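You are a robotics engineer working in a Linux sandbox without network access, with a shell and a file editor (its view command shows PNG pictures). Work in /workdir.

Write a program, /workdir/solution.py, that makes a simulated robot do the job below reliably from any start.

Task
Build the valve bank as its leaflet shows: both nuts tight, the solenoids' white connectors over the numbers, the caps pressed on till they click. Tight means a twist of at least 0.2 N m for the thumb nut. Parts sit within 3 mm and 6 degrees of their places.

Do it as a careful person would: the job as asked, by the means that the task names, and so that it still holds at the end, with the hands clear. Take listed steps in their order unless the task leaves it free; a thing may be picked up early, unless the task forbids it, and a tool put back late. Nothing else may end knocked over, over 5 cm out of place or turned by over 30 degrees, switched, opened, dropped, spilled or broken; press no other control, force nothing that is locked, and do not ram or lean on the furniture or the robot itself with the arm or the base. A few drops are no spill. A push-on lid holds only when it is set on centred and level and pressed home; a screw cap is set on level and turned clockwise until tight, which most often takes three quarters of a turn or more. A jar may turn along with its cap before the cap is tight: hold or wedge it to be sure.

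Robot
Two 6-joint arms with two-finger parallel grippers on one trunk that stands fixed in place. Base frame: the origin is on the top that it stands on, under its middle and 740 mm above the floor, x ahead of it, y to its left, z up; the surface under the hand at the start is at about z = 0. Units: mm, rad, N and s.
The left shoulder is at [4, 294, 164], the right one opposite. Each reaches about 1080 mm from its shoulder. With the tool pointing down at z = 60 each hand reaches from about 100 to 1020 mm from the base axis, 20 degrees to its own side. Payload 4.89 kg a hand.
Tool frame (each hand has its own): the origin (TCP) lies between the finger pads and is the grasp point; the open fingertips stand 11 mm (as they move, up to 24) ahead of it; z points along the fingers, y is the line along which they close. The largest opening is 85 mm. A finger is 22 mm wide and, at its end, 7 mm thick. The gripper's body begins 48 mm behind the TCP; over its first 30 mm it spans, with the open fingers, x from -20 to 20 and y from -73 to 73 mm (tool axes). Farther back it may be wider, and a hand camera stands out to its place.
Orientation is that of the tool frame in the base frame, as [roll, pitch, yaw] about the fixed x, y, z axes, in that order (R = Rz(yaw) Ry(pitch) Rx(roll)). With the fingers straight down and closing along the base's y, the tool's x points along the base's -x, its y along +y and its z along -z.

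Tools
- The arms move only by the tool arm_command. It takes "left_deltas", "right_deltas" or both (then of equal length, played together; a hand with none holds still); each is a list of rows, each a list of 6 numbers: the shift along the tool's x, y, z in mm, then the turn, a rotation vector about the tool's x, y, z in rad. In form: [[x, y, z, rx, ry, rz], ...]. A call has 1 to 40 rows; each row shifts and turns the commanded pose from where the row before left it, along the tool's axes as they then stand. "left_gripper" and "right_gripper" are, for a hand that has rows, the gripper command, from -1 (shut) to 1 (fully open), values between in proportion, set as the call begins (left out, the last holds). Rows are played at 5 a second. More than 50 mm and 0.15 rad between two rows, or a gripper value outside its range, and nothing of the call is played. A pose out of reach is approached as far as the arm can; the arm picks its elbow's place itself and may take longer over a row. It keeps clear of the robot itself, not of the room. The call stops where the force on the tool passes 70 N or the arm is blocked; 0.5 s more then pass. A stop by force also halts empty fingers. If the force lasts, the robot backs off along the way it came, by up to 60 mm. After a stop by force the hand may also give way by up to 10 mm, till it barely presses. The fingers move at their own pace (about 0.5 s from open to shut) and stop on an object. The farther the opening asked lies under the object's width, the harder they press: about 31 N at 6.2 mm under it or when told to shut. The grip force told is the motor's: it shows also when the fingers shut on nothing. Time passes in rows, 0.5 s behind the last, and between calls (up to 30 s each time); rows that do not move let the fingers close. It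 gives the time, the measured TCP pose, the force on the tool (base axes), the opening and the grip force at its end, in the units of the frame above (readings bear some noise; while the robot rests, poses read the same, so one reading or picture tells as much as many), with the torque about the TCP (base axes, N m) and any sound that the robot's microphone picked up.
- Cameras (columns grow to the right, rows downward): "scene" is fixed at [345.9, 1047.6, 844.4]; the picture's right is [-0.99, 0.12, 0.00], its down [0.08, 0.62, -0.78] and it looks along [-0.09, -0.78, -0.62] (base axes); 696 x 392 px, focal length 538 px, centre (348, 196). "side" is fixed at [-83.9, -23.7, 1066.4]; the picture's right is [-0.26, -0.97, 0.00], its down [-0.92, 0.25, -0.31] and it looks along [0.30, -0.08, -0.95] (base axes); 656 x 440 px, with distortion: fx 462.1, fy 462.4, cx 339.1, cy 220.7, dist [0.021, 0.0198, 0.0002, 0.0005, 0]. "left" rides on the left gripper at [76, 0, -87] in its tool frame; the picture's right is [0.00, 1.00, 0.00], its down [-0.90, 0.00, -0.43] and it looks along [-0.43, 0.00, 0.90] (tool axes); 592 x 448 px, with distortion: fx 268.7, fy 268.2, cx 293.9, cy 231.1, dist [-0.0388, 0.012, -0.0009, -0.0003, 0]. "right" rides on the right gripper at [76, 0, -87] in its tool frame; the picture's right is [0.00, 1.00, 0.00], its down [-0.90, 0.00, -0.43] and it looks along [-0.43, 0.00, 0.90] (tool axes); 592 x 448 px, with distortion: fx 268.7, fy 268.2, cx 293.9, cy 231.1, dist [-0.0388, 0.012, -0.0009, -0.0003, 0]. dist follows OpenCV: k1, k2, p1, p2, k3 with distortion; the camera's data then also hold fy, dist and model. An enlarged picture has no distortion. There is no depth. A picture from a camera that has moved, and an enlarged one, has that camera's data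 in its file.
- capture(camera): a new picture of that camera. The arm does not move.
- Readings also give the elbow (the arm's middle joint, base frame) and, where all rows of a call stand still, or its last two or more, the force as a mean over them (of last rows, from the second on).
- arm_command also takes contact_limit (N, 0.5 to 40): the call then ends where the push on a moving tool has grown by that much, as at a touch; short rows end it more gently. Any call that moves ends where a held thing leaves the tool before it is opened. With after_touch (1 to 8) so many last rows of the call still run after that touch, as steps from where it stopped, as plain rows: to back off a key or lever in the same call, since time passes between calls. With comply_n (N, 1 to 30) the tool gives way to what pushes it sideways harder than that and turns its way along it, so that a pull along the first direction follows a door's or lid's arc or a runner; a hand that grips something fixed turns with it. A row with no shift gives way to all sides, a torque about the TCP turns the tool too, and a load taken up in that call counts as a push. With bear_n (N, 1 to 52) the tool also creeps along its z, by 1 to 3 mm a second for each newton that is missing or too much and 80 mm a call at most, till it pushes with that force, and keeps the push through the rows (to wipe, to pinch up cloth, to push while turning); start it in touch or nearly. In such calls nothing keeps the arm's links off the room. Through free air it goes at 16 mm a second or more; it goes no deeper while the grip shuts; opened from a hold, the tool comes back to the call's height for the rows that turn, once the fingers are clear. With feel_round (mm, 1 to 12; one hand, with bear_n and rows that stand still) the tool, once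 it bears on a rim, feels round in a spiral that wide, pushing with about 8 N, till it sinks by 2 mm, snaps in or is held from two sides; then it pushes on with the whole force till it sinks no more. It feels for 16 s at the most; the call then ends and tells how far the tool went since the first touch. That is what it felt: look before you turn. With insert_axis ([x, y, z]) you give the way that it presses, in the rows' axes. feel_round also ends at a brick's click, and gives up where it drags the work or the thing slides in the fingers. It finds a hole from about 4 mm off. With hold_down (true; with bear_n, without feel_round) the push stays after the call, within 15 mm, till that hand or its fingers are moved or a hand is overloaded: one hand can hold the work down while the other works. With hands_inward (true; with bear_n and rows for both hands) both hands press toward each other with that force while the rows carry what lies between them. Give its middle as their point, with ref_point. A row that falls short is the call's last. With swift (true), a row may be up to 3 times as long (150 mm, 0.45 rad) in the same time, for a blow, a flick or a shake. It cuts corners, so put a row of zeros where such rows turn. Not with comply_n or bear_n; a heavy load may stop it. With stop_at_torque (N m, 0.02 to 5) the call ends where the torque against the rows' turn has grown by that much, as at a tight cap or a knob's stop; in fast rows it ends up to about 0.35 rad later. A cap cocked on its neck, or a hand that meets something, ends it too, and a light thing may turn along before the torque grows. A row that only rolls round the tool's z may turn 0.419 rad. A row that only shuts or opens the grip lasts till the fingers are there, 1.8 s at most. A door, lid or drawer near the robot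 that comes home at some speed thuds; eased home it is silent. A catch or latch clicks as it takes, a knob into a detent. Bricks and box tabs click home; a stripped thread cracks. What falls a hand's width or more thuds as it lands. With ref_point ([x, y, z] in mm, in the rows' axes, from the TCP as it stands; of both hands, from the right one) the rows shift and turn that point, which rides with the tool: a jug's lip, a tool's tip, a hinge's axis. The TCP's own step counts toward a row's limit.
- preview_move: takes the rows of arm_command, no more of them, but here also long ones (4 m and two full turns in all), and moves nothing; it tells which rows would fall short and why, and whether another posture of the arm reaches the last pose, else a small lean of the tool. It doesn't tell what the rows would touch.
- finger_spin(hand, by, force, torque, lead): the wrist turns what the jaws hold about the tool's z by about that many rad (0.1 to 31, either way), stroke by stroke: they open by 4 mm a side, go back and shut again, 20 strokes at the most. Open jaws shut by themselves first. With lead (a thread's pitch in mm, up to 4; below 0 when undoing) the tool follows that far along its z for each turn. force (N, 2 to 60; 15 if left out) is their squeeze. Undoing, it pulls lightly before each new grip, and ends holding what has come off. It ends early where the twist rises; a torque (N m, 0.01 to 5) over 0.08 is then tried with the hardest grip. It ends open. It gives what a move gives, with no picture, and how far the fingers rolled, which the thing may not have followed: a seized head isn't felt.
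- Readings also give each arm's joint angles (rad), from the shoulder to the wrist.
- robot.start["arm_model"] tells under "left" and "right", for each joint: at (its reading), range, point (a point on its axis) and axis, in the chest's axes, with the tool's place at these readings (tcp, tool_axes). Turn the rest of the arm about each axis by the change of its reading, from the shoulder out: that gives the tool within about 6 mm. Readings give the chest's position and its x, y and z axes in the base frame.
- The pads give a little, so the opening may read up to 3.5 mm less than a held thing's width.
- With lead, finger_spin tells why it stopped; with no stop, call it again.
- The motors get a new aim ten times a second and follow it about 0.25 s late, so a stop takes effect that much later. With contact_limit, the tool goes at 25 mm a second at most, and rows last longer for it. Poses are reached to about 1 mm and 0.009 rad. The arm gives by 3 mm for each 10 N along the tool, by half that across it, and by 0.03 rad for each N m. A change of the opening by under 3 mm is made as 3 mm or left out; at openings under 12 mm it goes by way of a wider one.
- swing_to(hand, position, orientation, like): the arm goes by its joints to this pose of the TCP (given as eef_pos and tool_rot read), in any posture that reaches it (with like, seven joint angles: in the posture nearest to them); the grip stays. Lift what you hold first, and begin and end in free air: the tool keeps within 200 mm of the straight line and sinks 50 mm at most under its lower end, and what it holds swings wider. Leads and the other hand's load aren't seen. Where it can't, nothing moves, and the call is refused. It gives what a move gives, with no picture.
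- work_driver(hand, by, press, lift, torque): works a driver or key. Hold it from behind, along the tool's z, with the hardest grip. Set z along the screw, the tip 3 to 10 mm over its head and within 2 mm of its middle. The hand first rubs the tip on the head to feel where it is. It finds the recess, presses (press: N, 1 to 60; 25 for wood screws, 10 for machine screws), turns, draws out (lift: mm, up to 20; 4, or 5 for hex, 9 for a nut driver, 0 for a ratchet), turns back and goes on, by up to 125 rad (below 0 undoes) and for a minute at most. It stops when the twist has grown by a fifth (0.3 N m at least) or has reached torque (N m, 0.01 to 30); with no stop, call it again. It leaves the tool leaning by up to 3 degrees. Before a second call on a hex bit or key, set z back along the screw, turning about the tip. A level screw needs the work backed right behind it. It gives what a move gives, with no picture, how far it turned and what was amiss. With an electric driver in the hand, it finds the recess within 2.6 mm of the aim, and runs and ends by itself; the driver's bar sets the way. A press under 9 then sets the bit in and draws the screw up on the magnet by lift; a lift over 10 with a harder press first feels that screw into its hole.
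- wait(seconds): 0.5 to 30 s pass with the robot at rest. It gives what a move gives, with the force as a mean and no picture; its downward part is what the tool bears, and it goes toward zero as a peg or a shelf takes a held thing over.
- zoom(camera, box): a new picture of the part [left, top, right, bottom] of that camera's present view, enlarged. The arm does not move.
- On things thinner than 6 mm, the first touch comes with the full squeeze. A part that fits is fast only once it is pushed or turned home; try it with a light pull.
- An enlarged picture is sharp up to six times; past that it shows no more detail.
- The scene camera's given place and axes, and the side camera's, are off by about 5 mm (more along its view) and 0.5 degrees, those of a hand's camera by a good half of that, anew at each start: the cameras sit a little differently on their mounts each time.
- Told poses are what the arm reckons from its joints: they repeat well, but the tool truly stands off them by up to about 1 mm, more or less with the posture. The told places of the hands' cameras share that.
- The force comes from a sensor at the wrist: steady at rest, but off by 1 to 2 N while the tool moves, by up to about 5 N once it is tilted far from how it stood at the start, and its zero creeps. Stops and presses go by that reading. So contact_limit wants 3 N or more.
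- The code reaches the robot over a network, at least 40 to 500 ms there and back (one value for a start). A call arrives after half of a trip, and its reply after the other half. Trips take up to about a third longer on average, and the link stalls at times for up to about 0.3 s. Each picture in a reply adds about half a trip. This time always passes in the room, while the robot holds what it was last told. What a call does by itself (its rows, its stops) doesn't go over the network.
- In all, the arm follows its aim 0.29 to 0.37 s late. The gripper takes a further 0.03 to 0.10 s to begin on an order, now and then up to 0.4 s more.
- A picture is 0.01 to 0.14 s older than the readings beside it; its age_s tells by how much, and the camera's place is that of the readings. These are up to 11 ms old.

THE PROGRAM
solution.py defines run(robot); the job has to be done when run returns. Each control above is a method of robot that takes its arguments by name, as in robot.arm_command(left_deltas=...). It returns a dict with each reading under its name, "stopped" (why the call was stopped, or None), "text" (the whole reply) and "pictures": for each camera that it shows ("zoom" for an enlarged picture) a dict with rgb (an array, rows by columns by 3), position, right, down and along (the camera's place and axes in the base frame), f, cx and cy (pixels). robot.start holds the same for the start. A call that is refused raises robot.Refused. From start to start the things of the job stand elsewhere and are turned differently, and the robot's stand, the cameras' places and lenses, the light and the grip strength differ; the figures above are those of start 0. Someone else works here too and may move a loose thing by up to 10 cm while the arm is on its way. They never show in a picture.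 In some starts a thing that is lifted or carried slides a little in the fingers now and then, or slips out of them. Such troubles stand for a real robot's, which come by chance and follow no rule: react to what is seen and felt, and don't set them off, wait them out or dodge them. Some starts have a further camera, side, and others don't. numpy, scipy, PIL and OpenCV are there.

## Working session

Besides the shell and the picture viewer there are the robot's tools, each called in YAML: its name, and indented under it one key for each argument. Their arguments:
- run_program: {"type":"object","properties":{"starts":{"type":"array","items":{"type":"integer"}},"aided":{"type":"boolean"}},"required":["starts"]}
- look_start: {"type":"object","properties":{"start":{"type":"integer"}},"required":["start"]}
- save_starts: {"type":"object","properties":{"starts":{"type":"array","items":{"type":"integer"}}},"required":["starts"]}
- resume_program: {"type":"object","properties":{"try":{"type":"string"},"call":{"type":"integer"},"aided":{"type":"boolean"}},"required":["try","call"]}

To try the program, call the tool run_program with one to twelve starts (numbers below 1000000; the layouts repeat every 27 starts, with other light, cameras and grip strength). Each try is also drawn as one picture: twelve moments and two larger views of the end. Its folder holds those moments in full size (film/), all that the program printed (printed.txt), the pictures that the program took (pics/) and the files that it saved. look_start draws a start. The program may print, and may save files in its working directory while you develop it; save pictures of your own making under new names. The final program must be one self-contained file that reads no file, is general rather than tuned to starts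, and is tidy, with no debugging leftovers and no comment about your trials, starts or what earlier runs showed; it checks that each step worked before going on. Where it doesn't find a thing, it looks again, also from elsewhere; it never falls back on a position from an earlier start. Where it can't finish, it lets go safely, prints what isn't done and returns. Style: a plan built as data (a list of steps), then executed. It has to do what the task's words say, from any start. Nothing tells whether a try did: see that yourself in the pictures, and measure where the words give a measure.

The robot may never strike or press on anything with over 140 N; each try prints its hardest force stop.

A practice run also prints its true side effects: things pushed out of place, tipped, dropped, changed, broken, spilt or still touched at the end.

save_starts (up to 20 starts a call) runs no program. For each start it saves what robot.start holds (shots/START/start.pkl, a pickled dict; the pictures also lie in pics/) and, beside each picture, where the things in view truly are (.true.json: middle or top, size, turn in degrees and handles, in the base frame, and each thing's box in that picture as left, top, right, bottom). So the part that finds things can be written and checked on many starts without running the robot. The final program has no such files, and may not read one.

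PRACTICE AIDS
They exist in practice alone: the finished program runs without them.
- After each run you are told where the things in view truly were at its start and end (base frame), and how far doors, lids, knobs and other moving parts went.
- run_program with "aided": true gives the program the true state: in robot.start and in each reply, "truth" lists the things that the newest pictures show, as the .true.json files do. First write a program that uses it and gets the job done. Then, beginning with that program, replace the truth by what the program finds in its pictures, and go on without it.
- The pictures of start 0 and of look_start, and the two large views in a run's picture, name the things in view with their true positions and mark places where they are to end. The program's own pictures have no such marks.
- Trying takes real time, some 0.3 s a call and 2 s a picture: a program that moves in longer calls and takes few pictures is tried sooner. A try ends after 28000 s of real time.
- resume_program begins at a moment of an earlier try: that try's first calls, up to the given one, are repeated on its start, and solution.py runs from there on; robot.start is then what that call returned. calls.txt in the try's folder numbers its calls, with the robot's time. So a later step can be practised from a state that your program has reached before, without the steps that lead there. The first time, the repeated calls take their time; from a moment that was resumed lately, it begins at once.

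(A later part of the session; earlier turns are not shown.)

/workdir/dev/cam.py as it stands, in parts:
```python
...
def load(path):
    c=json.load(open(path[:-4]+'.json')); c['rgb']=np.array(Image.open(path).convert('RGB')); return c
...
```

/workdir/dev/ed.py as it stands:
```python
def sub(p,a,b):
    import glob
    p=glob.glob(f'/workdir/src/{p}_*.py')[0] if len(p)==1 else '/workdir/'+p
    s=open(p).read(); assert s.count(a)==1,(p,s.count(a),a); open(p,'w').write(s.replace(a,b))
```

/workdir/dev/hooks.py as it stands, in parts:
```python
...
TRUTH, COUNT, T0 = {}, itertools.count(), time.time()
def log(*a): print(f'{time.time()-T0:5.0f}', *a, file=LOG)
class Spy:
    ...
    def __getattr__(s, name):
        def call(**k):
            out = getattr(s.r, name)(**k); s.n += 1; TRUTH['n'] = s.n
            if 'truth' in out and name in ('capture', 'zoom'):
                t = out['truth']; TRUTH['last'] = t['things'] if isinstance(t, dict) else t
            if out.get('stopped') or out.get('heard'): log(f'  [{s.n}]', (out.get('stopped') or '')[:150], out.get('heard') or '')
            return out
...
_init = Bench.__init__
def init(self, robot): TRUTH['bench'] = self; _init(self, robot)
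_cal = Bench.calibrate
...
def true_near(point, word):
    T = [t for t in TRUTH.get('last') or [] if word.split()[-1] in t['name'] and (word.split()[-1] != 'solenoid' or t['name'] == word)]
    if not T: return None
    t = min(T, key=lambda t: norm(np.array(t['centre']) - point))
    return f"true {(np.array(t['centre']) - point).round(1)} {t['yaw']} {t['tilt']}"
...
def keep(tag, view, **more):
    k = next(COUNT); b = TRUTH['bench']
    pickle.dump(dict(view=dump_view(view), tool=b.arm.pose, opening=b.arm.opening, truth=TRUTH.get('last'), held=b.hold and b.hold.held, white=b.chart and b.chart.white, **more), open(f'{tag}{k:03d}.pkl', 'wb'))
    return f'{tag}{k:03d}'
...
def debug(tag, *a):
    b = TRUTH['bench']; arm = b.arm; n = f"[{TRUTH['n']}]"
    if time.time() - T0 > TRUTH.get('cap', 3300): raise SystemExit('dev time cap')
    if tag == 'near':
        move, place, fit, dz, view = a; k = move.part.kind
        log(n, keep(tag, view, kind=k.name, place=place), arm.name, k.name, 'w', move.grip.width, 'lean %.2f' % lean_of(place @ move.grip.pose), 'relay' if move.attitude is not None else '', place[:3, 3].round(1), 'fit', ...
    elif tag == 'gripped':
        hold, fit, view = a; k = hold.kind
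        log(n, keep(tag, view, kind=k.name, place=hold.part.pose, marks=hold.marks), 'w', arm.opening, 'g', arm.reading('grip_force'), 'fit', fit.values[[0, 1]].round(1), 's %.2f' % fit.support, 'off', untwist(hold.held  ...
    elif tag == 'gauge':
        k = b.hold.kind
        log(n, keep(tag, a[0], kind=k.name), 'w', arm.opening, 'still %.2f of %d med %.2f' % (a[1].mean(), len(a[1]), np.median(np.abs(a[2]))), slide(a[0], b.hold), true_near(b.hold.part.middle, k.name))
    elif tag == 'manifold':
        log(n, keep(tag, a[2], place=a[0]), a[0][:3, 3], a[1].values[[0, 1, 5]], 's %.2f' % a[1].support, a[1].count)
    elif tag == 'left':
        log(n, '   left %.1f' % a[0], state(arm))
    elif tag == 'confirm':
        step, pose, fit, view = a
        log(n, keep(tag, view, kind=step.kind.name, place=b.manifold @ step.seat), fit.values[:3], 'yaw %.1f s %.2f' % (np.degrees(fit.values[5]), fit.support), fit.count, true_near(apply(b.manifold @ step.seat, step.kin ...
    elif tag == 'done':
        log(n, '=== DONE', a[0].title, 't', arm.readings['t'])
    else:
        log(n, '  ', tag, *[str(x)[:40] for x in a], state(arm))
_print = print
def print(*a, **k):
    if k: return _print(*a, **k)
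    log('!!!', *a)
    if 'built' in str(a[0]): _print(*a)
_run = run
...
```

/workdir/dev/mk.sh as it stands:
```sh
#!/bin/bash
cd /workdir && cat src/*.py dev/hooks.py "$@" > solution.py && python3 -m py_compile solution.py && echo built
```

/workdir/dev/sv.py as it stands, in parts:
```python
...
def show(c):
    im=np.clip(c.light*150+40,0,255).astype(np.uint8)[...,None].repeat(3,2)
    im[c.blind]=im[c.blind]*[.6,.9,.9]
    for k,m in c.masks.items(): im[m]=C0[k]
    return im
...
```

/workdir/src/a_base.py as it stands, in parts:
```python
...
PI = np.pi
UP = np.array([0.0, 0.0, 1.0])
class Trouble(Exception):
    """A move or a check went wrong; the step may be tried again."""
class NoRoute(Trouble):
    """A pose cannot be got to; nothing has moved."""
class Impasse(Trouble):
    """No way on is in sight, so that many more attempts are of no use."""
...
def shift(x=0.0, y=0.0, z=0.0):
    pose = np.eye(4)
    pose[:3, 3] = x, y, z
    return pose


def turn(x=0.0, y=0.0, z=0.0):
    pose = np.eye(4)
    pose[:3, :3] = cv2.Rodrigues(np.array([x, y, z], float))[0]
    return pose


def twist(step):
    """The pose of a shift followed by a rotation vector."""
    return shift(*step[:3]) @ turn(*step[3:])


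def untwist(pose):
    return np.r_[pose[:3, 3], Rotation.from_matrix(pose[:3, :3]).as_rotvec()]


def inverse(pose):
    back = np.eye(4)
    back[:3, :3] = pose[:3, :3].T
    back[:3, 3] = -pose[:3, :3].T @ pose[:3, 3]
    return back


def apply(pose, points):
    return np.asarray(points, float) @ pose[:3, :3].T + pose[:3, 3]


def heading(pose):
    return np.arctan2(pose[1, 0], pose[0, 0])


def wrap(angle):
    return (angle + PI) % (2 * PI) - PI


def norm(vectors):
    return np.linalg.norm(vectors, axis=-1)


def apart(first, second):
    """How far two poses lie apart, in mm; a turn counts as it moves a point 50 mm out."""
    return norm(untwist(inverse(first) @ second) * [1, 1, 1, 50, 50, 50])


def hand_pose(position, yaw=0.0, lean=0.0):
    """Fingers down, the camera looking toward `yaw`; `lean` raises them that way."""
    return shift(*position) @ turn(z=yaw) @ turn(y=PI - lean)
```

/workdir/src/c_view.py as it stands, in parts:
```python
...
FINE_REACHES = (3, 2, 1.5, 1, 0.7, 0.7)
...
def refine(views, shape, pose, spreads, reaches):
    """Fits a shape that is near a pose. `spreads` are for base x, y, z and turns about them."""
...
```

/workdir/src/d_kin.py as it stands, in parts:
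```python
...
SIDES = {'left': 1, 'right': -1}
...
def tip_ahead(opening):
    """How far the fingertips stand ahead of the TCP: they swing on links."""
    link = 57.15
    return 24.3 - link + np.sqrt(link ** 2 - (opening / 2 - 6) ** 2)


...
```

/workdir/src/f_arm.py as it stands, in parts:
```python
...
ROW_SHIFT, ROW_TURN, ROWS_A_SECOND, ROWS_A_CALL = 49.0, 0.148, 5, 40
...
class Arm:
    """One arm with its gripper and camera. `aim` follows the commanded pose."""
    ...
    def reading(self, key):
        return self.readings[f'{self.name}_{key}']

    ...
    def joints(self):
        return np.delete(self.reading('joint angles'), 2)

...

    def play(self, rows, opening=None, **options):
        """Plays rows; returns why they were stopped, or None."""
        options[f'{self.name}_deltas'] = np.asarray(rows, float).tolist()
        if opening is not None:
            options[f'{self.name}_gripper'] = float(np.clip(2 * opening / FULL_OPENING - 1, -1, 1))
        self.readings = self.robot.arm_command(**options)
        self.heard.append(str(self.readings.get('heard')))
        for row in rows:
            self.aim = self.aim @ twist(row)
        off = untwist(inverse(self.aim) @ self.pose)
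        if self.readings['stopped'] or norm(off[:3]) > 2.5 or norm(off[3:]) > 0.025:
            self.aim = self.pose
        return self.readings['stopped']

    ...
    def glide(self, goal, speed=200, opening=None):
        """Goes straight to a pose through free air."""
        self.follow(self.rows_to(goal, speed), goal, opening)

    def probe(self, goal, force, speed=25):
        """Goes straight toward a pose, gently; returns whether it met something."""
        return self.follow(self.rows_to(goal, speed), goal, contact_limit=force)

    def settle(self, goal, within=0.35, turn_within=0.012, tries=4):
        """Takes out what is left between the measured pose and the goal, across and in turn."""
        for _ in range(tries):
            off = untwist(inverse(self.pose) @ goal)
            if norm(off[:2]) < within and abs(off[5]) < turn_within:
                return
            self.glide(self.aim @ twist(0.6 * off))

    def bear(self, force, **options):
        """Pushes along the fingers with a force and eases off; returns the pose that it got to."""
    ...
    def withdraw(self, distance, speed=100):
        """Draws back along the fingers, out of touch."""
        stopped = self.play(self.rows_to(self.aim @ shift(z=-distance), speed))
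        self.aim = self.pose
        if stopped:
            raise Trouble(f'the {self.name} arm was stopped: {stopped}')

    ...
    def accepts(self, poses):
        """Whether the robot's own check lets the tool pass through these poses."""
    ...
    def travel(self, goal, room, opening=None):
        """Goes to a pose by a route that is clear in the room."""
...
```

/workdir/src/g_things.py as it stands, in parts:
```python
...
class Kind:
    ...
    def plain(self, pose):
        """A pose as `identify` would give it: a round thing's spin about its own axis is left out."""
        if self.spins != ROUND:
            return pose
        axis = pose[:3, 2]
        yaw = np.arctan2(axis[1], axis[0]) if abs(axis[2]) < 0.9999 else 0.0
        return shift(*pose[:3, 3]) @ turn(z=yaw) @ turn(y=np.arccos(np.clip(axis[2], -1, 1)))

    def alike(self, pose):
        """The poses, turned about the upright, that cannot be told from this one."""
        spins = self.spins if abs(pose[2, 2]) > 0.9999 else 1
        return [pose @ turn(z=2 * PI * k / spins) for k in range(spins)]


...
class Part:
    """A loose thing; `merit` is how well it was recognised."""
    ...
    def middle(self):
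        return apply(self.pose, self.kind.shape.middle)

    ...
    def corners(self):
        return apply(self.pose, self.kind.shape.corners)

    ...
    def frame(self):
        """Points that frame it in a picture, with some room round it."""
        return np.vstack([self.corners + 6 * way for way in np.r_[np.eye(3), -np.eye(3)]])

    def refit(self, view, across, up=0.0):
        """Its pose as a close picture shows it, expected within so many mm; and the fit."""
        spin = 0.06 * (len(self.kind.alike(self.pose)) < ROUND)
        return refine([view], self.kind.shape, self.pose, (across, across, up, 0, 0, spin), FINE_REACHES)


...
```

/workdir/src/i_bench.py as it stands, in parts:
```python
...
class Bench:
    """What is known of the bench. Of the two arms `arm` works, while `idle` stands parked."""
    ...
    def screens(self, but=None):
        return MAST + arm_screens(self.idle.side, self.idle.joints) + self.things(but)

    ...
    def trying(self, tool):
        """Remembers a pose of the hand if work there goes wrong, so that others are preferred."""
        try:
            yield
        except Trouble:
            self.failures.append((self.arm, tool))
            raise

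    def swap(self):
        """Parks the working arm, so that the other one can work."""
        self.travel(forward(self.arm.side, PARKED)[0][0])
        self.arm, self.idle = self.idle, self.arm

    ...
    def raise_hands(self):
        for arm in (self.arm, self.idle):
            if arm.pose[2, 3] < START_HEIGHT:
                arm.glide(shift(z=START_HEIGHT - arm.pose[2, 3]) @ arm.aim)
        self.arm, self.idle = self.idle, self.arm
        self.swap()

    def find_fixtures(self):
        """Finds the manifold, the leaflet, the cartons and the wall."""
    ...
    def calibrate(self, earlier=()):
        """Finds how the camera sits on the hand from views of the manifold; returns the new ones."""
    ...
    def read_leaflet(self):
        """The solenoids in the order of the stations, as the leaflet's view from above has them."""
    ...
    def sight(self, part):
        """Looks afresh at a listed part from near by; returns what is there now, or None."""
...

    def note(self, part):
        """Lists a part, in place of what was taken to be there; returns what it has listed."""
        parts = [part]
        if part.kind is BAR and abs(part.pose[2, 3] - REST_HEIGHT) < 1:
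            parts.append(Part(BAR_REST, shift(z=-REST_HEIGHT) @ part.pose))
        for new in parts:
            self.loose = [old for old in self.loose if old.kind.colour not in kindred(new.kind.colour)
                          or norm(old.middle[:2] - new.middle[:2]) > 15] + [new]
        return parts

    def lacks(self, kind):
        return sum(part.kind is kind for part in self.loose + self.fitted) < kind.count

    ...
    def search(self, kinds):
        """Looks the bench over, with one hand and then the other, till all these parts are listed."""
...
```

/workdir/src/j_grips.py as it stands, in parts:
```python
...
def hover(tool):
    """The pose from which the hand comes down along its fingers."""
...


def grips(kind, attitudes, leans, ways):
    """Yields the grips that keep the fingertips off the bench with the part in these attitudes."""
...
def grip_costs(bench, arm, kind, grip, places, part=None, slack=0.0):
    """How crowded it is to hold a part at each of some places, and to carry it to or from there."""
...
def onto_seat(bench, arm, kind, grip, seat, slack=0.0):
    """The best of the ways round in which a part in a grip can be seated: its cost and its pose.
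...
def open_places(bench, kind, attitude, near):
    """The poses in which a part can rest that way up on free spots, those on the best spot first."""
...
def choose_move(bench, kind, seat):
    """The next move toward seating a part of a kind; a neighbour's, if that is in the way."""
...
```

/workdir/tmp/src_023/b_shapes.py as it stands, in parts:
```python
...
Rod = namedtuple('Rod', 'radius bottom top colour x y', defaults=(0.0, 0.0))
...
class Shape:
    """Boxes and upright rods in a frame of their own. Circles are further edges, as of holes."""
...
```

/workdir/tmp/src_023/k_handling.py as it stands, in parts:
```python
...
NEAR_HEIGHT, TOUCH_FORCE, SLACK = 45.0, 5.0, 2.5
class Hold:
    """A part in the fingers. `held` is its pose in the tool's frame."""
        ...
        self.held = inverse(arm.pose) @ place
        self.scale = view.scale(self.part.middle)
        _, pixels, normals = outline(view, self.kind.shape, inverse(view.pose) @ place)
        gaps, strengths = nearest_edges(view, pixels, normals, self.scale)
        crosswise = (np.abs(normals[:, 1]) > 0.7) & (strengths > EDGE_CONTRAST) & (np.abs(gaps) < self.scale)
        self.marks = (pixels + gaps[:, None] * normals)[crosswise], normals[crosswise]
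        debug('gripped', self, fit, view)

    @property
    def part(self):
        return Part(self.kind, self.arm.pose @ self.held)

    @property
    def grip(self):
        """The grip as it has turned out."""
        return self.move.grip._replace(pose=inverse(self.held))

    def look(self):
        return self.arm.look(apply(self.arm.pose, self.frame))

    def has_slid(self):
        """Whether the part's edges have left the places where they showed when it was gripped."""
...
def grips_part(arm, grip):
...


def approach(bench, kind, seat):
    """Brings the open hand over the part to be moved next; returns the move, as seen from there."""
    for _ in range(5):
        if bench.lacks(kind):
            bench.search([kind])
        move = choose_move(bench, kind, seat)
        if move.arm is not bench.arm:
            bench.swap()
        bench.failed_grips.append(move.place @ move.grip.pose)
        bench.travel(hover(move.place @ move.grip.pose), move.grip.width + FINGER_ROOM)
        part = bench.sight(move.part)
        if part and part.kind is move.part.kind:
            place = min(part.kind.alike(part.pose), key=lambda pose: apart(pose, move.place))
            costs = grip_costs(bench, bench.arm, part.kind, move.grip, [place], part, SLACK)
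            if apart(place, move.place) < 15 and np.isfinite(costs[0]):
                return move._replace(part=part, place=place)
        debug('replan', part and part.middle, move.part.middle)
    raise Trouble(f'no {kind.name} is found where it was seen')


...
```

```bash
cd /workdir
python3 - <<'EOF'
s=open('src/k_handling.py').read()
i=s.index('def approach(')
s=s[:i]+'''def come_over(bench, tool, opening=None):
    """Takes the hand to where it can come straight down to a pose."""
    bench.travel(hover(tool), opening)
    if not bench.arm.accepts([tool @ shift(z=-back) for back in (70, 35, 0)]):
        raise NoRoute(f'the {bench.arm.name} hand cannot come down there')


def approach(bench, kind, seat):
    """Brings the open hand over the part to be moved next; returns the move, as seen from there."""
    for _ in range(5):
        if bench.lacks(kind):
            bench.search([kind])
        move = choose_move(bench, kind, seat)
        if move.arm is not bench.arm:
            bench.swap()
        with bench.trying(move.place @ move.grip.pose):
            come_over(bench, move.place @ move.grip.pose, move.grip.opening)
        part = bench.sight(move.part)
        if part and part.kind is move.part.kind:
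            place = min(part.kind.alike(part.pose), key=partial(apart, move.place))
            costs = grip_costs(bench, bench.arm, part.kind, move.grip, [place], part, SLACK)
            if apart(place, move.place) < 15 and np.isfinite(costs[0]):
                return move._replace(part=part, place=place)
        debug('replan', part and part.middle, move.part.middle)
    raise Trouble(f'no {kind.name} is found where it was seen')


def take(bench, move):
    """Comes down over a part, with a last look on the way, and grips it."""
    arm, grip, part = bench.arm, move.grip, Part(move.part.kind, move.place)
    if arm.probe(part.pose @ grip.pose @ shift(z=-NEAR_HEIGHT), 8):
        raise Trouble(f'something is in the way over the {part.kind.name}')
    view = bench.look(part.frame, but=move.part)
    place, fit = part.refit(view, 3, 6)
    if abs(fit.values[2]) < 2.5:
        place, fit = part.refit(view, 2)
    debug('near', move, place, fit, view)
    bench.loose.remove(move.part)
    if fit.support < 0.55:
        raise Trouble(f'the {part.kind.name} is no longer where it was seen')
    near = place @ grip.pose @ shift(z=-NEAR_HEIGHT)
    arm.glide(near, 50)
    arm.settle(near, within=0.6)
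    touched = arm.probe(arm.aim @ shift(z=NEAR_HEIGHT), TOUCH_FORCE)
    if (inverse(near) @ arm.pose)[2, 3] < NEAR_HEIGHT - 8:
        raise Trouble(f'the fingers came down on something at the {part.kind.name}')
    if touched:
        arm.withdraw(1.5)
    arm.grip(0)
    if not grips_part(arm, grip):
        raise Trouble(f'the fingers missed the {part.kind.name}')
    bench.hold = Hold(arm, move, place)


def lift(bench):
    """Draws the hand back along its fingers, till it is high over the bench."""
    arm = bench.arm
    tips = apply(arm.pose, [0, 0, tip_ahead(arm.opening)])
    lowest = min(tips[2], bench.hold.part.corners[:, 2].min()) if bench.hold else tips[2]
    clear = STEM_TOP + 40 if norm(tips[:2] - bench.manifold[:2, 3]) < 140 else HOVER_HEIGHT
    if lowest < clear - 5:
        arm.withdraw((clear - lowest) / -arm.pose[2, 2])


def let_go(bench):
    bench.arm.grip(bench.hold.grip.opening)
    bench.hold = None


def set_down(bench):
    """Stands the held part in the open: where its move was to end, or else on a free spot."""
    arm, hold = bench.arm, bench.hold
    goals = [] if hold.move.goal is None else [hold.move.goal]
    places = goals + open_places(bench, hold.kind, (goals or [UPRIGHT])[0], hold.move.part.middle)
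    costs = grip_costs(bench, arm, hold.kind, hold.grip, places, slack=SLACK) + 0.02 * np.arange(len(places))
    costs[len(goals):] += 4
    if not np.isfinite(costs).any():
        raise Impasse(f'there is no room to set the {hold.kind.name} down')
    place = places[costs.argmin()]
    tool = place @ hold.grip.pose
    with bench.trying(tool):
        come_over(bench, tool)
        if not arm.probe(shift(z=10) @ tool, 6):
            arm.probe(shift(z=-8) @ tool, 4, speed=15)
        if arm.pose[2, 3] - tool[2, 3] > 12:
            bench.furniture.append((Shape([Rod(25, 0, 20, 'grey')]), shift(*place[:2, 3])))
            raise Trouble(f'something is in the way where the {hold.kind.name} was to stand')
    let_go(bench)
    bench.note(Part(hold.kind, hold.kind.plain(place)))
    lift(bench)


def recover(bench):
    """Gets the hand clear after a mishap, and sets down what it still holds."""
    arm = bench.arm
    if bench.hold and not grips_part(arm, bench.hold.grip):
        bench.hold = None
    if not bench.hold and arm.reading('grip_force') > 5:
        arm.grip(arm.opening + FINGER_ROOM)
    lift(bench)
    if bench.hold:
        set_down(bench)
'''
open('src/k_handling.py','w').write(s)
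EOF
cat > src/l_job.py <<'EOF'


# ---------------------------------------------------------------- the actions of a step

# `seat` is the part's place in the manifold's frame. Coming down, it meets the bank at the
# height `entry`, and once the step's `actions` are through it stands at the height `rest`.
Step = namedtuple('Step', 'title actions kind seat entry rest')
DEPTH_TOLERANCE, CAP_HEIGHT = 3.5, 16.0
PITCH, ROLL_ROW, ROLL_END, TIGHT = 1.0, 0.41, 2.9, 0.2
SLOW_ROLL = [0, 0, 0, 0, 0, 0.06]


def fetch(bench, step):
    """Gets a part into the fingers in a grip that suits its seat, by way of free spots if need be."""
    seat = bench.manifold @ step.seat
    bench.open_seats = [(step.kind, np.r_[seat[:2, 3], z]) for z in (seat[2, 3], step.rest)]
    for _ in range(8):
        move = approach(bench, step.kind, seat)
        with bench.trying(move.place @ move.grip.pose):
            take(bench, move)
        lift(bench)
        if move.goal is None:
            return
        set_down(bench)
    raise Trouble(f'no {step.kind.name} can be got into a good grip')


def offer(bench, step):
    """Brings the held part right over its seat."""
    arm, hold = bench.arm, bench.hold
    seat = bench.manifold @ step.seat
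    crowding, place = onto_seat(bench, arm, step.kind, hold.grip, seat, SLACK)
    with bench.trying(place @ hold.grip.pose):
        if not np.isfinite(crowding):
            raise Trouble(f'there is no room at the seat of the {step.kind.name}')
        over = shift(z=step.entry + 10 - seat[2, 3]) @ place @ hold.grip.pose
        bench.travel(shift(z=STEM_TOP + 30 - step.entry) @ over)
        if arm.probe(over, 8):
            raise Trouble(f'something is in the way over the seat of the {step.kind.name}')
    if hold.has_slid():
        raise Trouble(f'the {step.kind.name} has slid in the fingers')
    view = bench.look(but=MANIFOLD)
    view.screens.append(hold.part.thing)
    manifold, fit = refine([view], MANIFOLD, bench.manifold, (2, 2, 0, 0, 0, 0.01), FINE_REACHES)
    debug('manifold', manifold, fit, view)
    if fit.support < 0.5:
        raise Trouble('the manifold does not show where it should be')
    over, bench.manifold = manifold @ inverse(bench.manifold) @ over, manifold
    arm.glide(over, 50)
    arm.settle(over)


def lower(bench, step):
    """Lowers the held part onto its seat; where it catches, it is eased or felt in."""
    arm, hold = bench.arm, bench.hold

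    def left(tool):
        debug('left', (tool @ hold.held)[2, 3] - step.rest)
        return (tool @ hold.held)[2, 3] - step.rest

    arm.heard.clear()
    arm.probe(shift(z=-left(arm.pose) - DEPTH_TOLERANCE) @ arm.aim, TOUCH_FORCE)
    for options in ({'comply_n': 3}, {'feel_round': 4}, {'comply_n': 3}):
        if left(arm.bear(6 if step.kind in (NUT, CAP) else 10, **options)) < DEPTH_TOLERANCE:
            return
    raise Trouble(f'the {step.kind.name} does not go onto its seat')


def release(bench, step):
    let_go(bench)


def start_thread(bench, step):
    """Turns the held nut onto its thread under a light push, and tries it with a pull."""
    arm = bench.arm
    axis = shift(*bench.hold.held[:2, 3])
    row = untwist(axis @ twist([0, 0, PITCH * ROW_TURN / (2 * PI), 0, 0, ROW_TURN]) @ inverse(axis))
    count = np.clip(int((ROLL_END + arm.side * arm.joints[5]) / ROW_TURN), 1, ROWS_A_CALL)
    arm.play([row] * count, bear_n=5, stop_at_torque=TIGHT)
    arm.aim = arm.pose
    debug('started')
    if not arm.probe(shift(z=6) @ arm.aim, 9, speed=8):
        raise Trouble('the thumb nut has not caught its thread')
    debug('pulled')


def roll_rows(arm, way):
    """Rows that roll the hand as far as it goes, following the thread: clockwise for a way of 1."""
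    count = int((ROLL_END + way * arm.side * arm.joints[5]) / ROLL_ROW)
    return [way * ROLL_ROW * np.array([0, 0, PITCH / (2 * PI), 0, 0, 1])] * max(count, 0)


def grip_anew(arm, grip):
    """Rolls the open hand back round a nut, and shuts it."""
    arm.grip(grip.opening)
    rows = roll_rows(arm, -1)
    if rows and arm.play(rows):
        raise Trouble('the hand met something as it rolled back')
    arm.grip(0)
    if not grips_part(arm, grip):
        raise Trouble('the thumb nut is not between the fingers')


def wrench(arm):
    """Whether a gripped nut resists a tight twist; if so, it is turned on well past that."""
    slack = arm.torque
    stopped = arm.play([SLOW_ROLL] * 20, stop_at_torque=1.1 * TIGHT)
    debug('check', stopped)
    if not (stopped and 'torque grew' in stopped):
        return False
    for _ in range(6):
        arm.play([SLOW_ROLL] * 6)
        debug('wrench', None)
        if arm.torque - slack > 1.6 * TIGHT:
            break
    return True


def screw_tight(bench, step):
    """Runs a started nut down its thread stroke by stroke, and wrenches it tight."""
    arm, grip = bench.arm, next(grips(NUT, [UPRIGHT], [0.0], ROOMY))
    tool = hand_pose((bench.manifold @ step.seat @ grip.pose)[:3, 3] + PITCH * UP, heading(arm.aim) + PI)
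    arm.glide(shift(z=arm.aim[2, 3] - tool[2, 3]) @ tool, 50, grip.opening)
    if arm.probe(tool, TOUCH_FORCE):
        raise Trouble('the fingers came down on something at the thumb nut')
    arm.settle(tool, turn_within=1)
    for _ in range(14):
        grip_anew(arm, grip)
        stopped = arm.play(roll_rows(arm, 1), stop_at_torque=TIGHT)
        debug('stroke', stopped)
        if stopped:
            grip_anew(arm, grip)
            if wrench(arm):
                arm.grip(grip.opening)
                return
    raise Trouble('the thumb nut does not get tight')


def press_on(bench, step):
    """Presses the cap on its stem with the shut fingertips, till it clicks."""
    arm = bench.arm
    top = (bench.manifold @ step.seat @ shift(z=CAP_HEIGHT + 1))[:3, 3]
    arm.withdraw(22)
    arm.grip(0)
    arm.glide(hand_pose(top + (tip_ahead(0) + 6) * UP, heading(arm.aim) + PI), 50)
    arm.probe(shift(z=-12) @ arm.aim, 4, speed=10)
    for force in (26, 34, 44):
        pose = arm.bear(force)
        debug('press', force, pose[2, 3] - tip_ahead(0))
        if any('snap' in sound or 'click' in sound for sound in arm.heard):
            arm.withdraw(10)
            arm.grip(40)
            return
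    raise Trouble('the cap does not click')


def confirm(bench, step):
    """Looks whether a part sits where the step was to leave it, and lists it as fitted."""
    lift(bench)
    part = Part(step.kind, shift(z=step.rest - step.seat[2, 3]) @ bench.manifold @ step.seat)
    bench.fitted = [each for each in bench.fitted
                    if each.kind is not part.kind or norm(each.middle - part.middle) > 15]
    view = bench.look(part.frame)
    pose, fit = part.refit(view, 0.7, 3)
    debug('confirm', part, pose, fit, view)
    if fit.support < 0.5 or norm(fit.values[:3]) > 4 or abs(fit.values[5]) > 0.06:
        raise Trouble(f'the {step.kind.name} does not sit right')
    bench.fitted.append(part)


# ---------------------------------------------------------------- the job

SEAT = (fetch, offer, lower, release, confirm)
THREAD = (fetch, offer, lower, start_thread, release, confirm)
TIGHTEN = (screw_tight, confirm)
CLICK = (fetch, offer, lower, release, press_on, confirm)
PATIENCE = 24


def make_plan(solenoids):
    """The leaflet's steps, with the solenoids in the order of the stations."""
    stations = list(enumerate(STATIONS, 1))
    plan = [Step(f'cartridge into bore {n}', SEAT, CARTRIDGE, shift(x, 0, 22), DECK, 22) for n, x in stations]
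    plan += [Step('clamp bar over the stems', SEAT, BAR, shift(z=BAR_TOP - 8), STEM_TOP, BAR_TOP - 8)]
    for n, x in enumerate(STUDS, 1):
        plan += [Step(f'thumb nut onto stud {n}', THREAD, NUT, shift(x, 0, BAR_TOP), 66, 65.3),
                 Step(f'thumb nut {n} tight', TIGHTEN, NUT, shift(x, 0, BAR_TOP), 66, BAR_TOP)]
    plan += [Step(f'{kind.name} onto station {n}', SEAT, kind, shift(x, 0, BAR_TOP), STEM_TOP, BAR_TOP)
             for kind, (n, x) in zip(solenoids, stations)]
    plan += [Step(f'cap onto station {n}', CLICK, CAP, shift(x, 0, 91), STEM_TOP, 91.7) for n, x in stations]
    return plan


def survey(arms):
    """Gets to know the bench, if need be anew with the other hand; returns it and the plan."""
    for attempt in range(4):
        bench = Bench(*(arms[::-1] if attempt % 2 else arms))
        try:
            bench.raise_hands()
            bench.find_fixtures()
            bench.swap()
            bench.calibrate()
            plan = make_plan(bench.read_leaflet())
            bench.search(PARTS)
            return bench, plan
        except Exception as trouble:
            print(f'Survey: {trouble}')
    return None, None


def carry_out(bench, step):
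    """Does one step, beginning it anew after each mishap; returns whether it is done."""
    patience = PATIENCE
    while patience > 0:
        try:
            if patience < PATIENCE:
                recover(bench)
            for action in step.actions:
                action(bench, step)
            return True
        except Exception as trouble:
            print(f'{step.title}: {trouble}')
            patience -= 5 if isinstance(trouble, Impasse) else 1
    return False


def stand_clear(bench):
    """Sets down what is still held, and parks the working arm beside the other."""
    for _ in range(4):
        try:
            recover(bench)
            bench.swap()
            return
        except Exception as trouble:
            print(f'Standing clear: {trouble}')


def run(robot):
    bench, plan = survey([Arm(robot, name) for name in SIDES])
    if bench is None:
        print('Not done: the whole valve bank, as the bench could not be made out.')
        return
    while plan and carry_out(bench, plan[0]):
        debug('done', plan[0])
        plan.pop(0)
    stand_clear(bench)
    print(f'Not done: {", ".join(step.title for step in plan)}.' if plan else 'The valve bank is built.')
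EOF
cat > tmp/e2.py <<'EOF'
import sys; sys.path.insert(0,'dev')
from ed import sub
sub('f','''    def play(self, rows''','''    @property
    def torque(self):
        """The torque with which something resists a clockwise turn of the upright tool."""
        return self.reading('ft_torque')[2]

    def play(self, rows''')
H='dev/hooks.py'
sub(H,"def init(self, robot): TRUTH['bench'] = self; _init(self, robot)","def init(self, *a): TRUTH['bench'] = self; _init(self, *a)")
sub(H,"white=b.chart and b.chart.white, ","")
sub(H,"move, place, fit, dz, view = a; k = move.part.kind","move, place, fit, view = a; k = move.part.kind; dz = fit.values[2]")
sub(H,"'relay' if move.attitude is not None else ''","'relay' if move.goal is not None else ''")
sub(H,"""        step, pose, fit, view = a
        log(n, keep(tag, view, kind=step.kind.name, place=b.manifold @ step.seat), fit.values[:3], 'yaw %.1f s %.2f' % (np.degrees(fit.values[5]), fit.support), fit.count, true_near(apply(b.manifold @ step.seat, step.kind.shape.middle), step.kind.name))""",
"""        part, pose, fit, view = a
        log(n, keep(tag, view, kind=part.kind.name, place=part.pose), fit.values[:3], 'yaw %.1f s %.2f' % (np.degrees(fit.values[5]), fit.support), fit.count, true_near(part.middle, part.kind.name))""")
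sub(H,"""(out.get('stopped') or '')[:150], out.get('heard') or '')""","""(out.get('stopped') or '').replace('the force on the tool changed by as much as was asked', 'TOUCH').split('; the commanded')[0][:150], out.get('heard') or '')
            for key in out:
                if 'leant' in key: log(f'  [{s.n}] !!! LEANT', key, out[key])""")
sub(H,"""    log('!!!', *a)
    if 'built' in str(a[0]): _print(*a)""","""    log('!!!', f"[{TRUTH.get('n')}]", *a)
    import sys, traceback
    if sys.exc_info()[1] and not isinstance(sys.exc_info()[1], Trouble): log(traceback.format_exc()); _print('BUG', *a)
    if 'built' in str(a[0]) or 'Not done' in str(a[0]): _print(*a)""")
EOF
python3 tmp/e2.py; cat dev/lg.sh; dev/mk.sh
```

```text
#!/bin/bash
# usage: lg.sh run  -> compact log
sed 's/stopped in row [0-9]* ([a-z]* hand): the force on the tool changed by as much as was asked.*/TOUCH/; s/stopped in row [0-9]* ([a-z]* hand): the torque grew.*/TORQUE/; s/array//g; s/  */ /g' /workdir/runs/$1/log.txt | cut -c1-${2:-200}
built
```

```bash
cd /workdir; cat > tmp/e3.py <<'EOF'
import sys; sys.path.insert(0,'dev')
from ed import sub
sub('i','''    def note(self, part):''','''    def seen_on_seat(self, part):
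        """How a part stands on its seat, looked for from several sides; None if it doesn't show."""
        sides = [hand_pose((*part.middle[:2], 200), yaw * self.arm.side) for yaw in (0, -1.4, -0.7)]
        turned = [Part(part.kind, part.pose @ turn(z=2 * PI * k / ROUND)) for k in range(ROUND // part.kind.spins)]
        for _ in itertools.chain([self.arm.pose], filter(self.reaches, sides)):
            view = self.look(part.frame)
            fits = [each.refit(view, 0.7, 3) for each in turned]
            pose, fit = max(fits, key=lambda each: each[1].count * (each[1].support - 0.5))
            debug('confirm', part, pose, fit, view)
            if fit.support > 0.6 and fit.count > 20:
                return Part(part.kind, pose)
        return None

    def note(self, part):''')
sub('l','''    view = bench.look(part.frame)
    pose, fit = part.refit(view, 0.7, 3)
    debug('confirm', part, pose, fit, view)
    if fit.support < 0.5 or norm(fit.values[:3]) > 4 or abs(fit.values[5]) > 0.06:
        raise Trouble(f'the {step.kind.name} does not sit right')
    bench.fitted.append(part)
''','''    seen = bench.seen_on_seat(part)
    if seen is None:
        raise Trouble(f'the {step.kind.name} does not show on its seat')
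    off = untwist(inverse(part.pose) @ seen.pose)
    if norm(off[:3]) > 4 or abs(off[5]) > 0.06:
        bench.note(seen)
        raise Trouble(f'the {step.kind.name} does not sit right')
    bench.fitted.append(part)
''')
sub('l','''    bench.fitted = [each for each in bench.fitted
                    if each.kind is not part.kind or norm(each.middle - part.middle) > 15]
''','')
sub('l','THREAD = (fetch, offer, lower, start_thread, release, confirm)','THREAD = (fetch, offer, lower, start_thread, release)')
sub('k','''        if bench.lacks(kind):
            bench.search([kind])
''','''        if bench.lacks(kind):
            bench.search([kind])
        if not any(part.kind is kind for part in bench.loose):
            bench.loose += filter(None, [bench.seen_on_seat(Part(kind, seat))])
''')
sub('dev/hooks.py',"'yaw %.1f s %.2f' % (np.degrees(fit.values[5]), fit.support)","'yaw %.1f s %.2f' % (np.degrees(wrap(heading(pose) - heading(part.pose))), fit.support)")
EOF
python3 tmp/e3.py; cat dev/ids.py | head -30; cat > tmp/c1.py <<'EOF'
exec(open('/workdir/dev/ids.py').read())
import pickle,glob,time
KN={k.name:k for k in KINDS}
for f in sorted(glob.glob('runs/023_start*/confirm*.pkl')):
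    d=pickle.load(open(f,'rb')); k=KN[d['kind']]
    if k.spins==ROUND: continue
    view=load_view(d['view']); part=Part(k,d['place']); t=time.time()
    fits=[Part(k,part.pose@turn(z=2*PI*j/ROUND)).refit(view,.7,3) for j in range(ROUND//k.spins)]
    sc=np.array([e[1].count*(e[1].support-.5) for e in fits]); j=sc.argmax(); pose,fit=fits[j]
    print(f[5:],k.name,j,np.sort(sc)[::-1][:4].round(),np.argsort(-sc)[:4],'%.2f'%fit.support,untwist(inverse(part.pose)@pose)[[0,1,2,5]].round(2),'%.1fs'%(time.time()-t))
EOF
```

```text
exec(open('/workdir/dev/sv.py').read())
import pickle,re
KN={k.name:k for k in KINDS}
TN={'valve cartridge':'cartridge','solenoid cap':'cap','cartridge rack':'rack'}
def undump(d):
    v=View.__new__(View); v.rgb=cv2.imdecode(d['png'],1)
    for k in('told','pose','focal','centre','lens'): setattr(v,k,d[k])
    v.size=np.array(v.rgb.shape[1::-1]); v.smooth=cv2.GaussianBlur(v.rgb.astype(np.float32),(0,0),.8)
    v.screens=[(Shape([{'Box':Box,'Rod':Rod}[n](*x) for n,x in sol]),p) for sol,p in d['screens']]
    return v
def case(f):
    d=pickle.load(open(f,'rb')); v=undump(d['view']); c=Chart(v,d['top'],d['white'])
    colour=KN[d['options'][0][0]].colour; cs=kindred(colour); p=c.point(d['cell'],12)
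    opts=[(k,l) for k in KINDS if k.colour in cs for l in sorted({l for n,l in d['options']})]
    v.screens=[(sh,P) for sh,P in v.screens if not(sh.solids[0].colour in cs and sh.radius<130 and sh.solids[0].colour!='any' and len(sh.solids)<5 and norm(apply(P,sh.middle)[:2]-p[:2])<40)]; c=Chart(v,d['top'],d['white'])
    bl=c.blobs(cs,5,80); cell=min(bl,key=lambda x:norm(x-d['cell'])) if bl else d['cell']
    T=[(TN.get(t['name'],t['name']),np.array(t['centre']),t['yaw'],t['tilt']) for t in d['truth'] or []]
    T=[t for t in T if t[0] in KN and KN[t[0]].colour in cs]
    t=min(T,key=lambda t:norm(t[1][:2]-p[:2])) if T else None
    if t and norm(t[1][:2]-p[:2])>(45 if colour not in('blue','tan') else 120): t=None
    return c,cell,opts,t
def judge(part,t):
    if part is None or t is None: return part is None and t is None,0,0,0
    n,ctr,yaw,tilt=t; d=norm(ctr[:2]-part.middle[:2]); ti=np.degrees(np.arccos(part.pose[2,2].clip(-1,1)))
    dy=np.degrees(wrap(heading(part.pose)-np.radians(yaw))) if 'sol' in n and tilt<10 else 0
    if 'sol' in n: tilt=min(tilt,180-tilt); ti=min(ti,180-ti)
    return n==part.kind.name and d<6 and abs(ti-tilt)<14 and abs(dy)<10 and abs(ctr[2]-part.middle[2])<3.5,d,ti,dy
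```

```bash
cd /workdir; sed -i 's/load_view/undump/' tmp/c1.py; OMP_NUM_THREADS=1 python3 tmp/c1.py
```

```text
023_start1/confirm041.pkl clamp bar 0 [116. -86. -87. -91.] [ 0 10 11  2] 0.95 [ 0.74  0.18  0.7  -0.  ] 0.5s
023_start1/confirm059.pkl red solenoid 0 [61. 60. 57. 35.] [ 0  1 23 12] 0.94 [ 0.1  -0.15 -0.59  0.  ] 0.8s
023_start1/confirm065.pkl black solenoid 0 [70. 68. 52. 38.] [ 0 23 12 11] 0.95 [ 0.56  0.55 -1.45  0.  ] 0.8s
023_start1/confirm071.pkl green solenoid 1 [74. 72. 54. 46.] [ 1  0 12 13] 0.98 [ 0.97  0.54 -1.1   0.01] 0.8s
023_start11/confirm097.pkl clamp bar 0 [ 104.  -96.  -99. -104.] [ 0 11  2 10] 0.93 [-0.36  0.44  0.67  0.  ] 0.5s
023_start11/confirm119.pkl red solenoid 0 [ 83.  46. -27. -32.] [ 0 12  7 11] 0.95 [-0.   -0.1  -1.02  0.  ] 0.8s
023_start11/confirm125.pkl black solenoid 0 [64. 64. 37. 32.] [ 0  1 12 23] 0.96 [ 0.58  0.11 -0.37  0.  ] 0.8s
023_start2/confirm044.pkl clamp bar 0 [106. -92. -93. -94.] [ 0  2 10 11] 0.92 [0.64 0.16 0.54 0.  ] 0.5s
023_start2/confirm066.pkl red solenoid 0 [ 80.  50. -29. -32.] [ 0 12 11  7] 0.94 [-0.01 -0.02 -0.75  0.  ] 0.8s
023_start2/confirm072.pkl black solenoid 1 [72. 70. 70. 50.] [ 1  0 23 12] 0.97 [ 0.38 -0.19 -1.63  0.  ] 0.8s
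023_start2/confirm078.pkl green solenoid 0 [ 82.  52. -22. -22.] [ 0 12  6 18] 0.95 [ 0.43  0.28 -1.23 -0.  ] 0.8s
023_start4/confirm040.pkl clamp bar 0 [ 94. -94. -94. -95.] [ 0 11 10  2] 0.88 [ 0.33  0.27  0.67 -0.  ] 0.5s
023_start4/confirm075.pkl red solenoid 0 [ 82.  51. -19. -20.] [ 0 12  6 18] 0.95 [-0.9   0.28 -1.28 -0.01] 0.8s
023_start4/confirm081.pkl black solenoid 0 [ 77.  54. -15. -17.] [ 0 12 18  6] 0.92 [-0.29  0.76 -0.86  0.  ] 0.8s
023_start4/confirm087.pkl green solenoid 23 [68. 67. 63. 35.] [23  1  0 12] 0.94 [ 0.2   0.55 -0.04 -0.  ] 0.8s
023_start6/confirm036.pkl clamp bar 0 [ 106.  -65.  -91. -100.] [ 0 11 10  2] 0.92 [ 0.3  -0.1   0.62 -0.01] 0.5s
023_start6/confirm062.pkl red solenoid 0 [ 84.  50. -35. -36.] [ 0 12 17 13] 0.96 [-0.01  0.57 -0.8  -0.  ] 0.8s
023_start6/confirm068.pkl black solenoid 23 [69. 68. 66. 39.] [23  0  1 12] 0.99 [ 0.38  0.6  -0.54 -0.01] 0.8s
023_start6/confirm074.pkl green solenoid 1 [73. 70. 70. 50.] [ 1  0 23 11] 0.97 [ 0.59 -0.52 -1.33  0.  ] 0.8s
023_start7/confirm036.pkl clamp bar 0 [114. -92. -93. -94.] [ 0  1  2 10] 0.94 [ 0.4   0.2   0.34 -0.  ] 0.5s
023_start7/confirm058.pkl red solenoid 0 [70. 70. 68. 40.] [ 0  1 23 11] 0.95 [ 0.02  0.13 -0.65 -0.  ] 0.8s
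023_start7/confirm064.pkl black solenoid 0 [72. 71. 48. 46.] [ 0  1 11 12] 0.96 [ 2.48 -0.58 -0.79 -0.01] 0.8s
023_start7/confirm070.pkl green solenoid 23 [74. 66. 66. 44.] [23  0  1 11] 0.92 [ 1.53 -0.44  0.05 -0.01] 0.8s
023_start9/confirm036.pkl clamp bar 0 [ 111.  -97.  -99. -101.] [ 0  2 10 11] 0.94 [ 0.91  0.24  0.6  -0.  ] 0.5s
023_start9/confirm054.pkl red solenoid 0 [ 79.  43. -15. -18.] [ 0 12 18  6] 0.93 [ 0.18  0.45 -0.3   0.  ] 0.8s
023_start9/confirm060.pkl black solenoid 23 [66. 64. 38. 38.] [23  0 12  1] 0.97 [-0.46  0.48 -0.32 -0.  ] 0.8s
023_start9/confirm069.pkl green solenoid 0 [76. 74. 72. 47.] [ 0  1 23 12] 0.99 [-0.02 -0.37 -0.59  0.01] 0.8s
```

```bash
cd /workdir; sed -i "s/TRUTH.get('cap', 3300)/TRUTH.get('cap', 4200)/" dev/hooks.py; dev/mk.sh
```

```text
built
```

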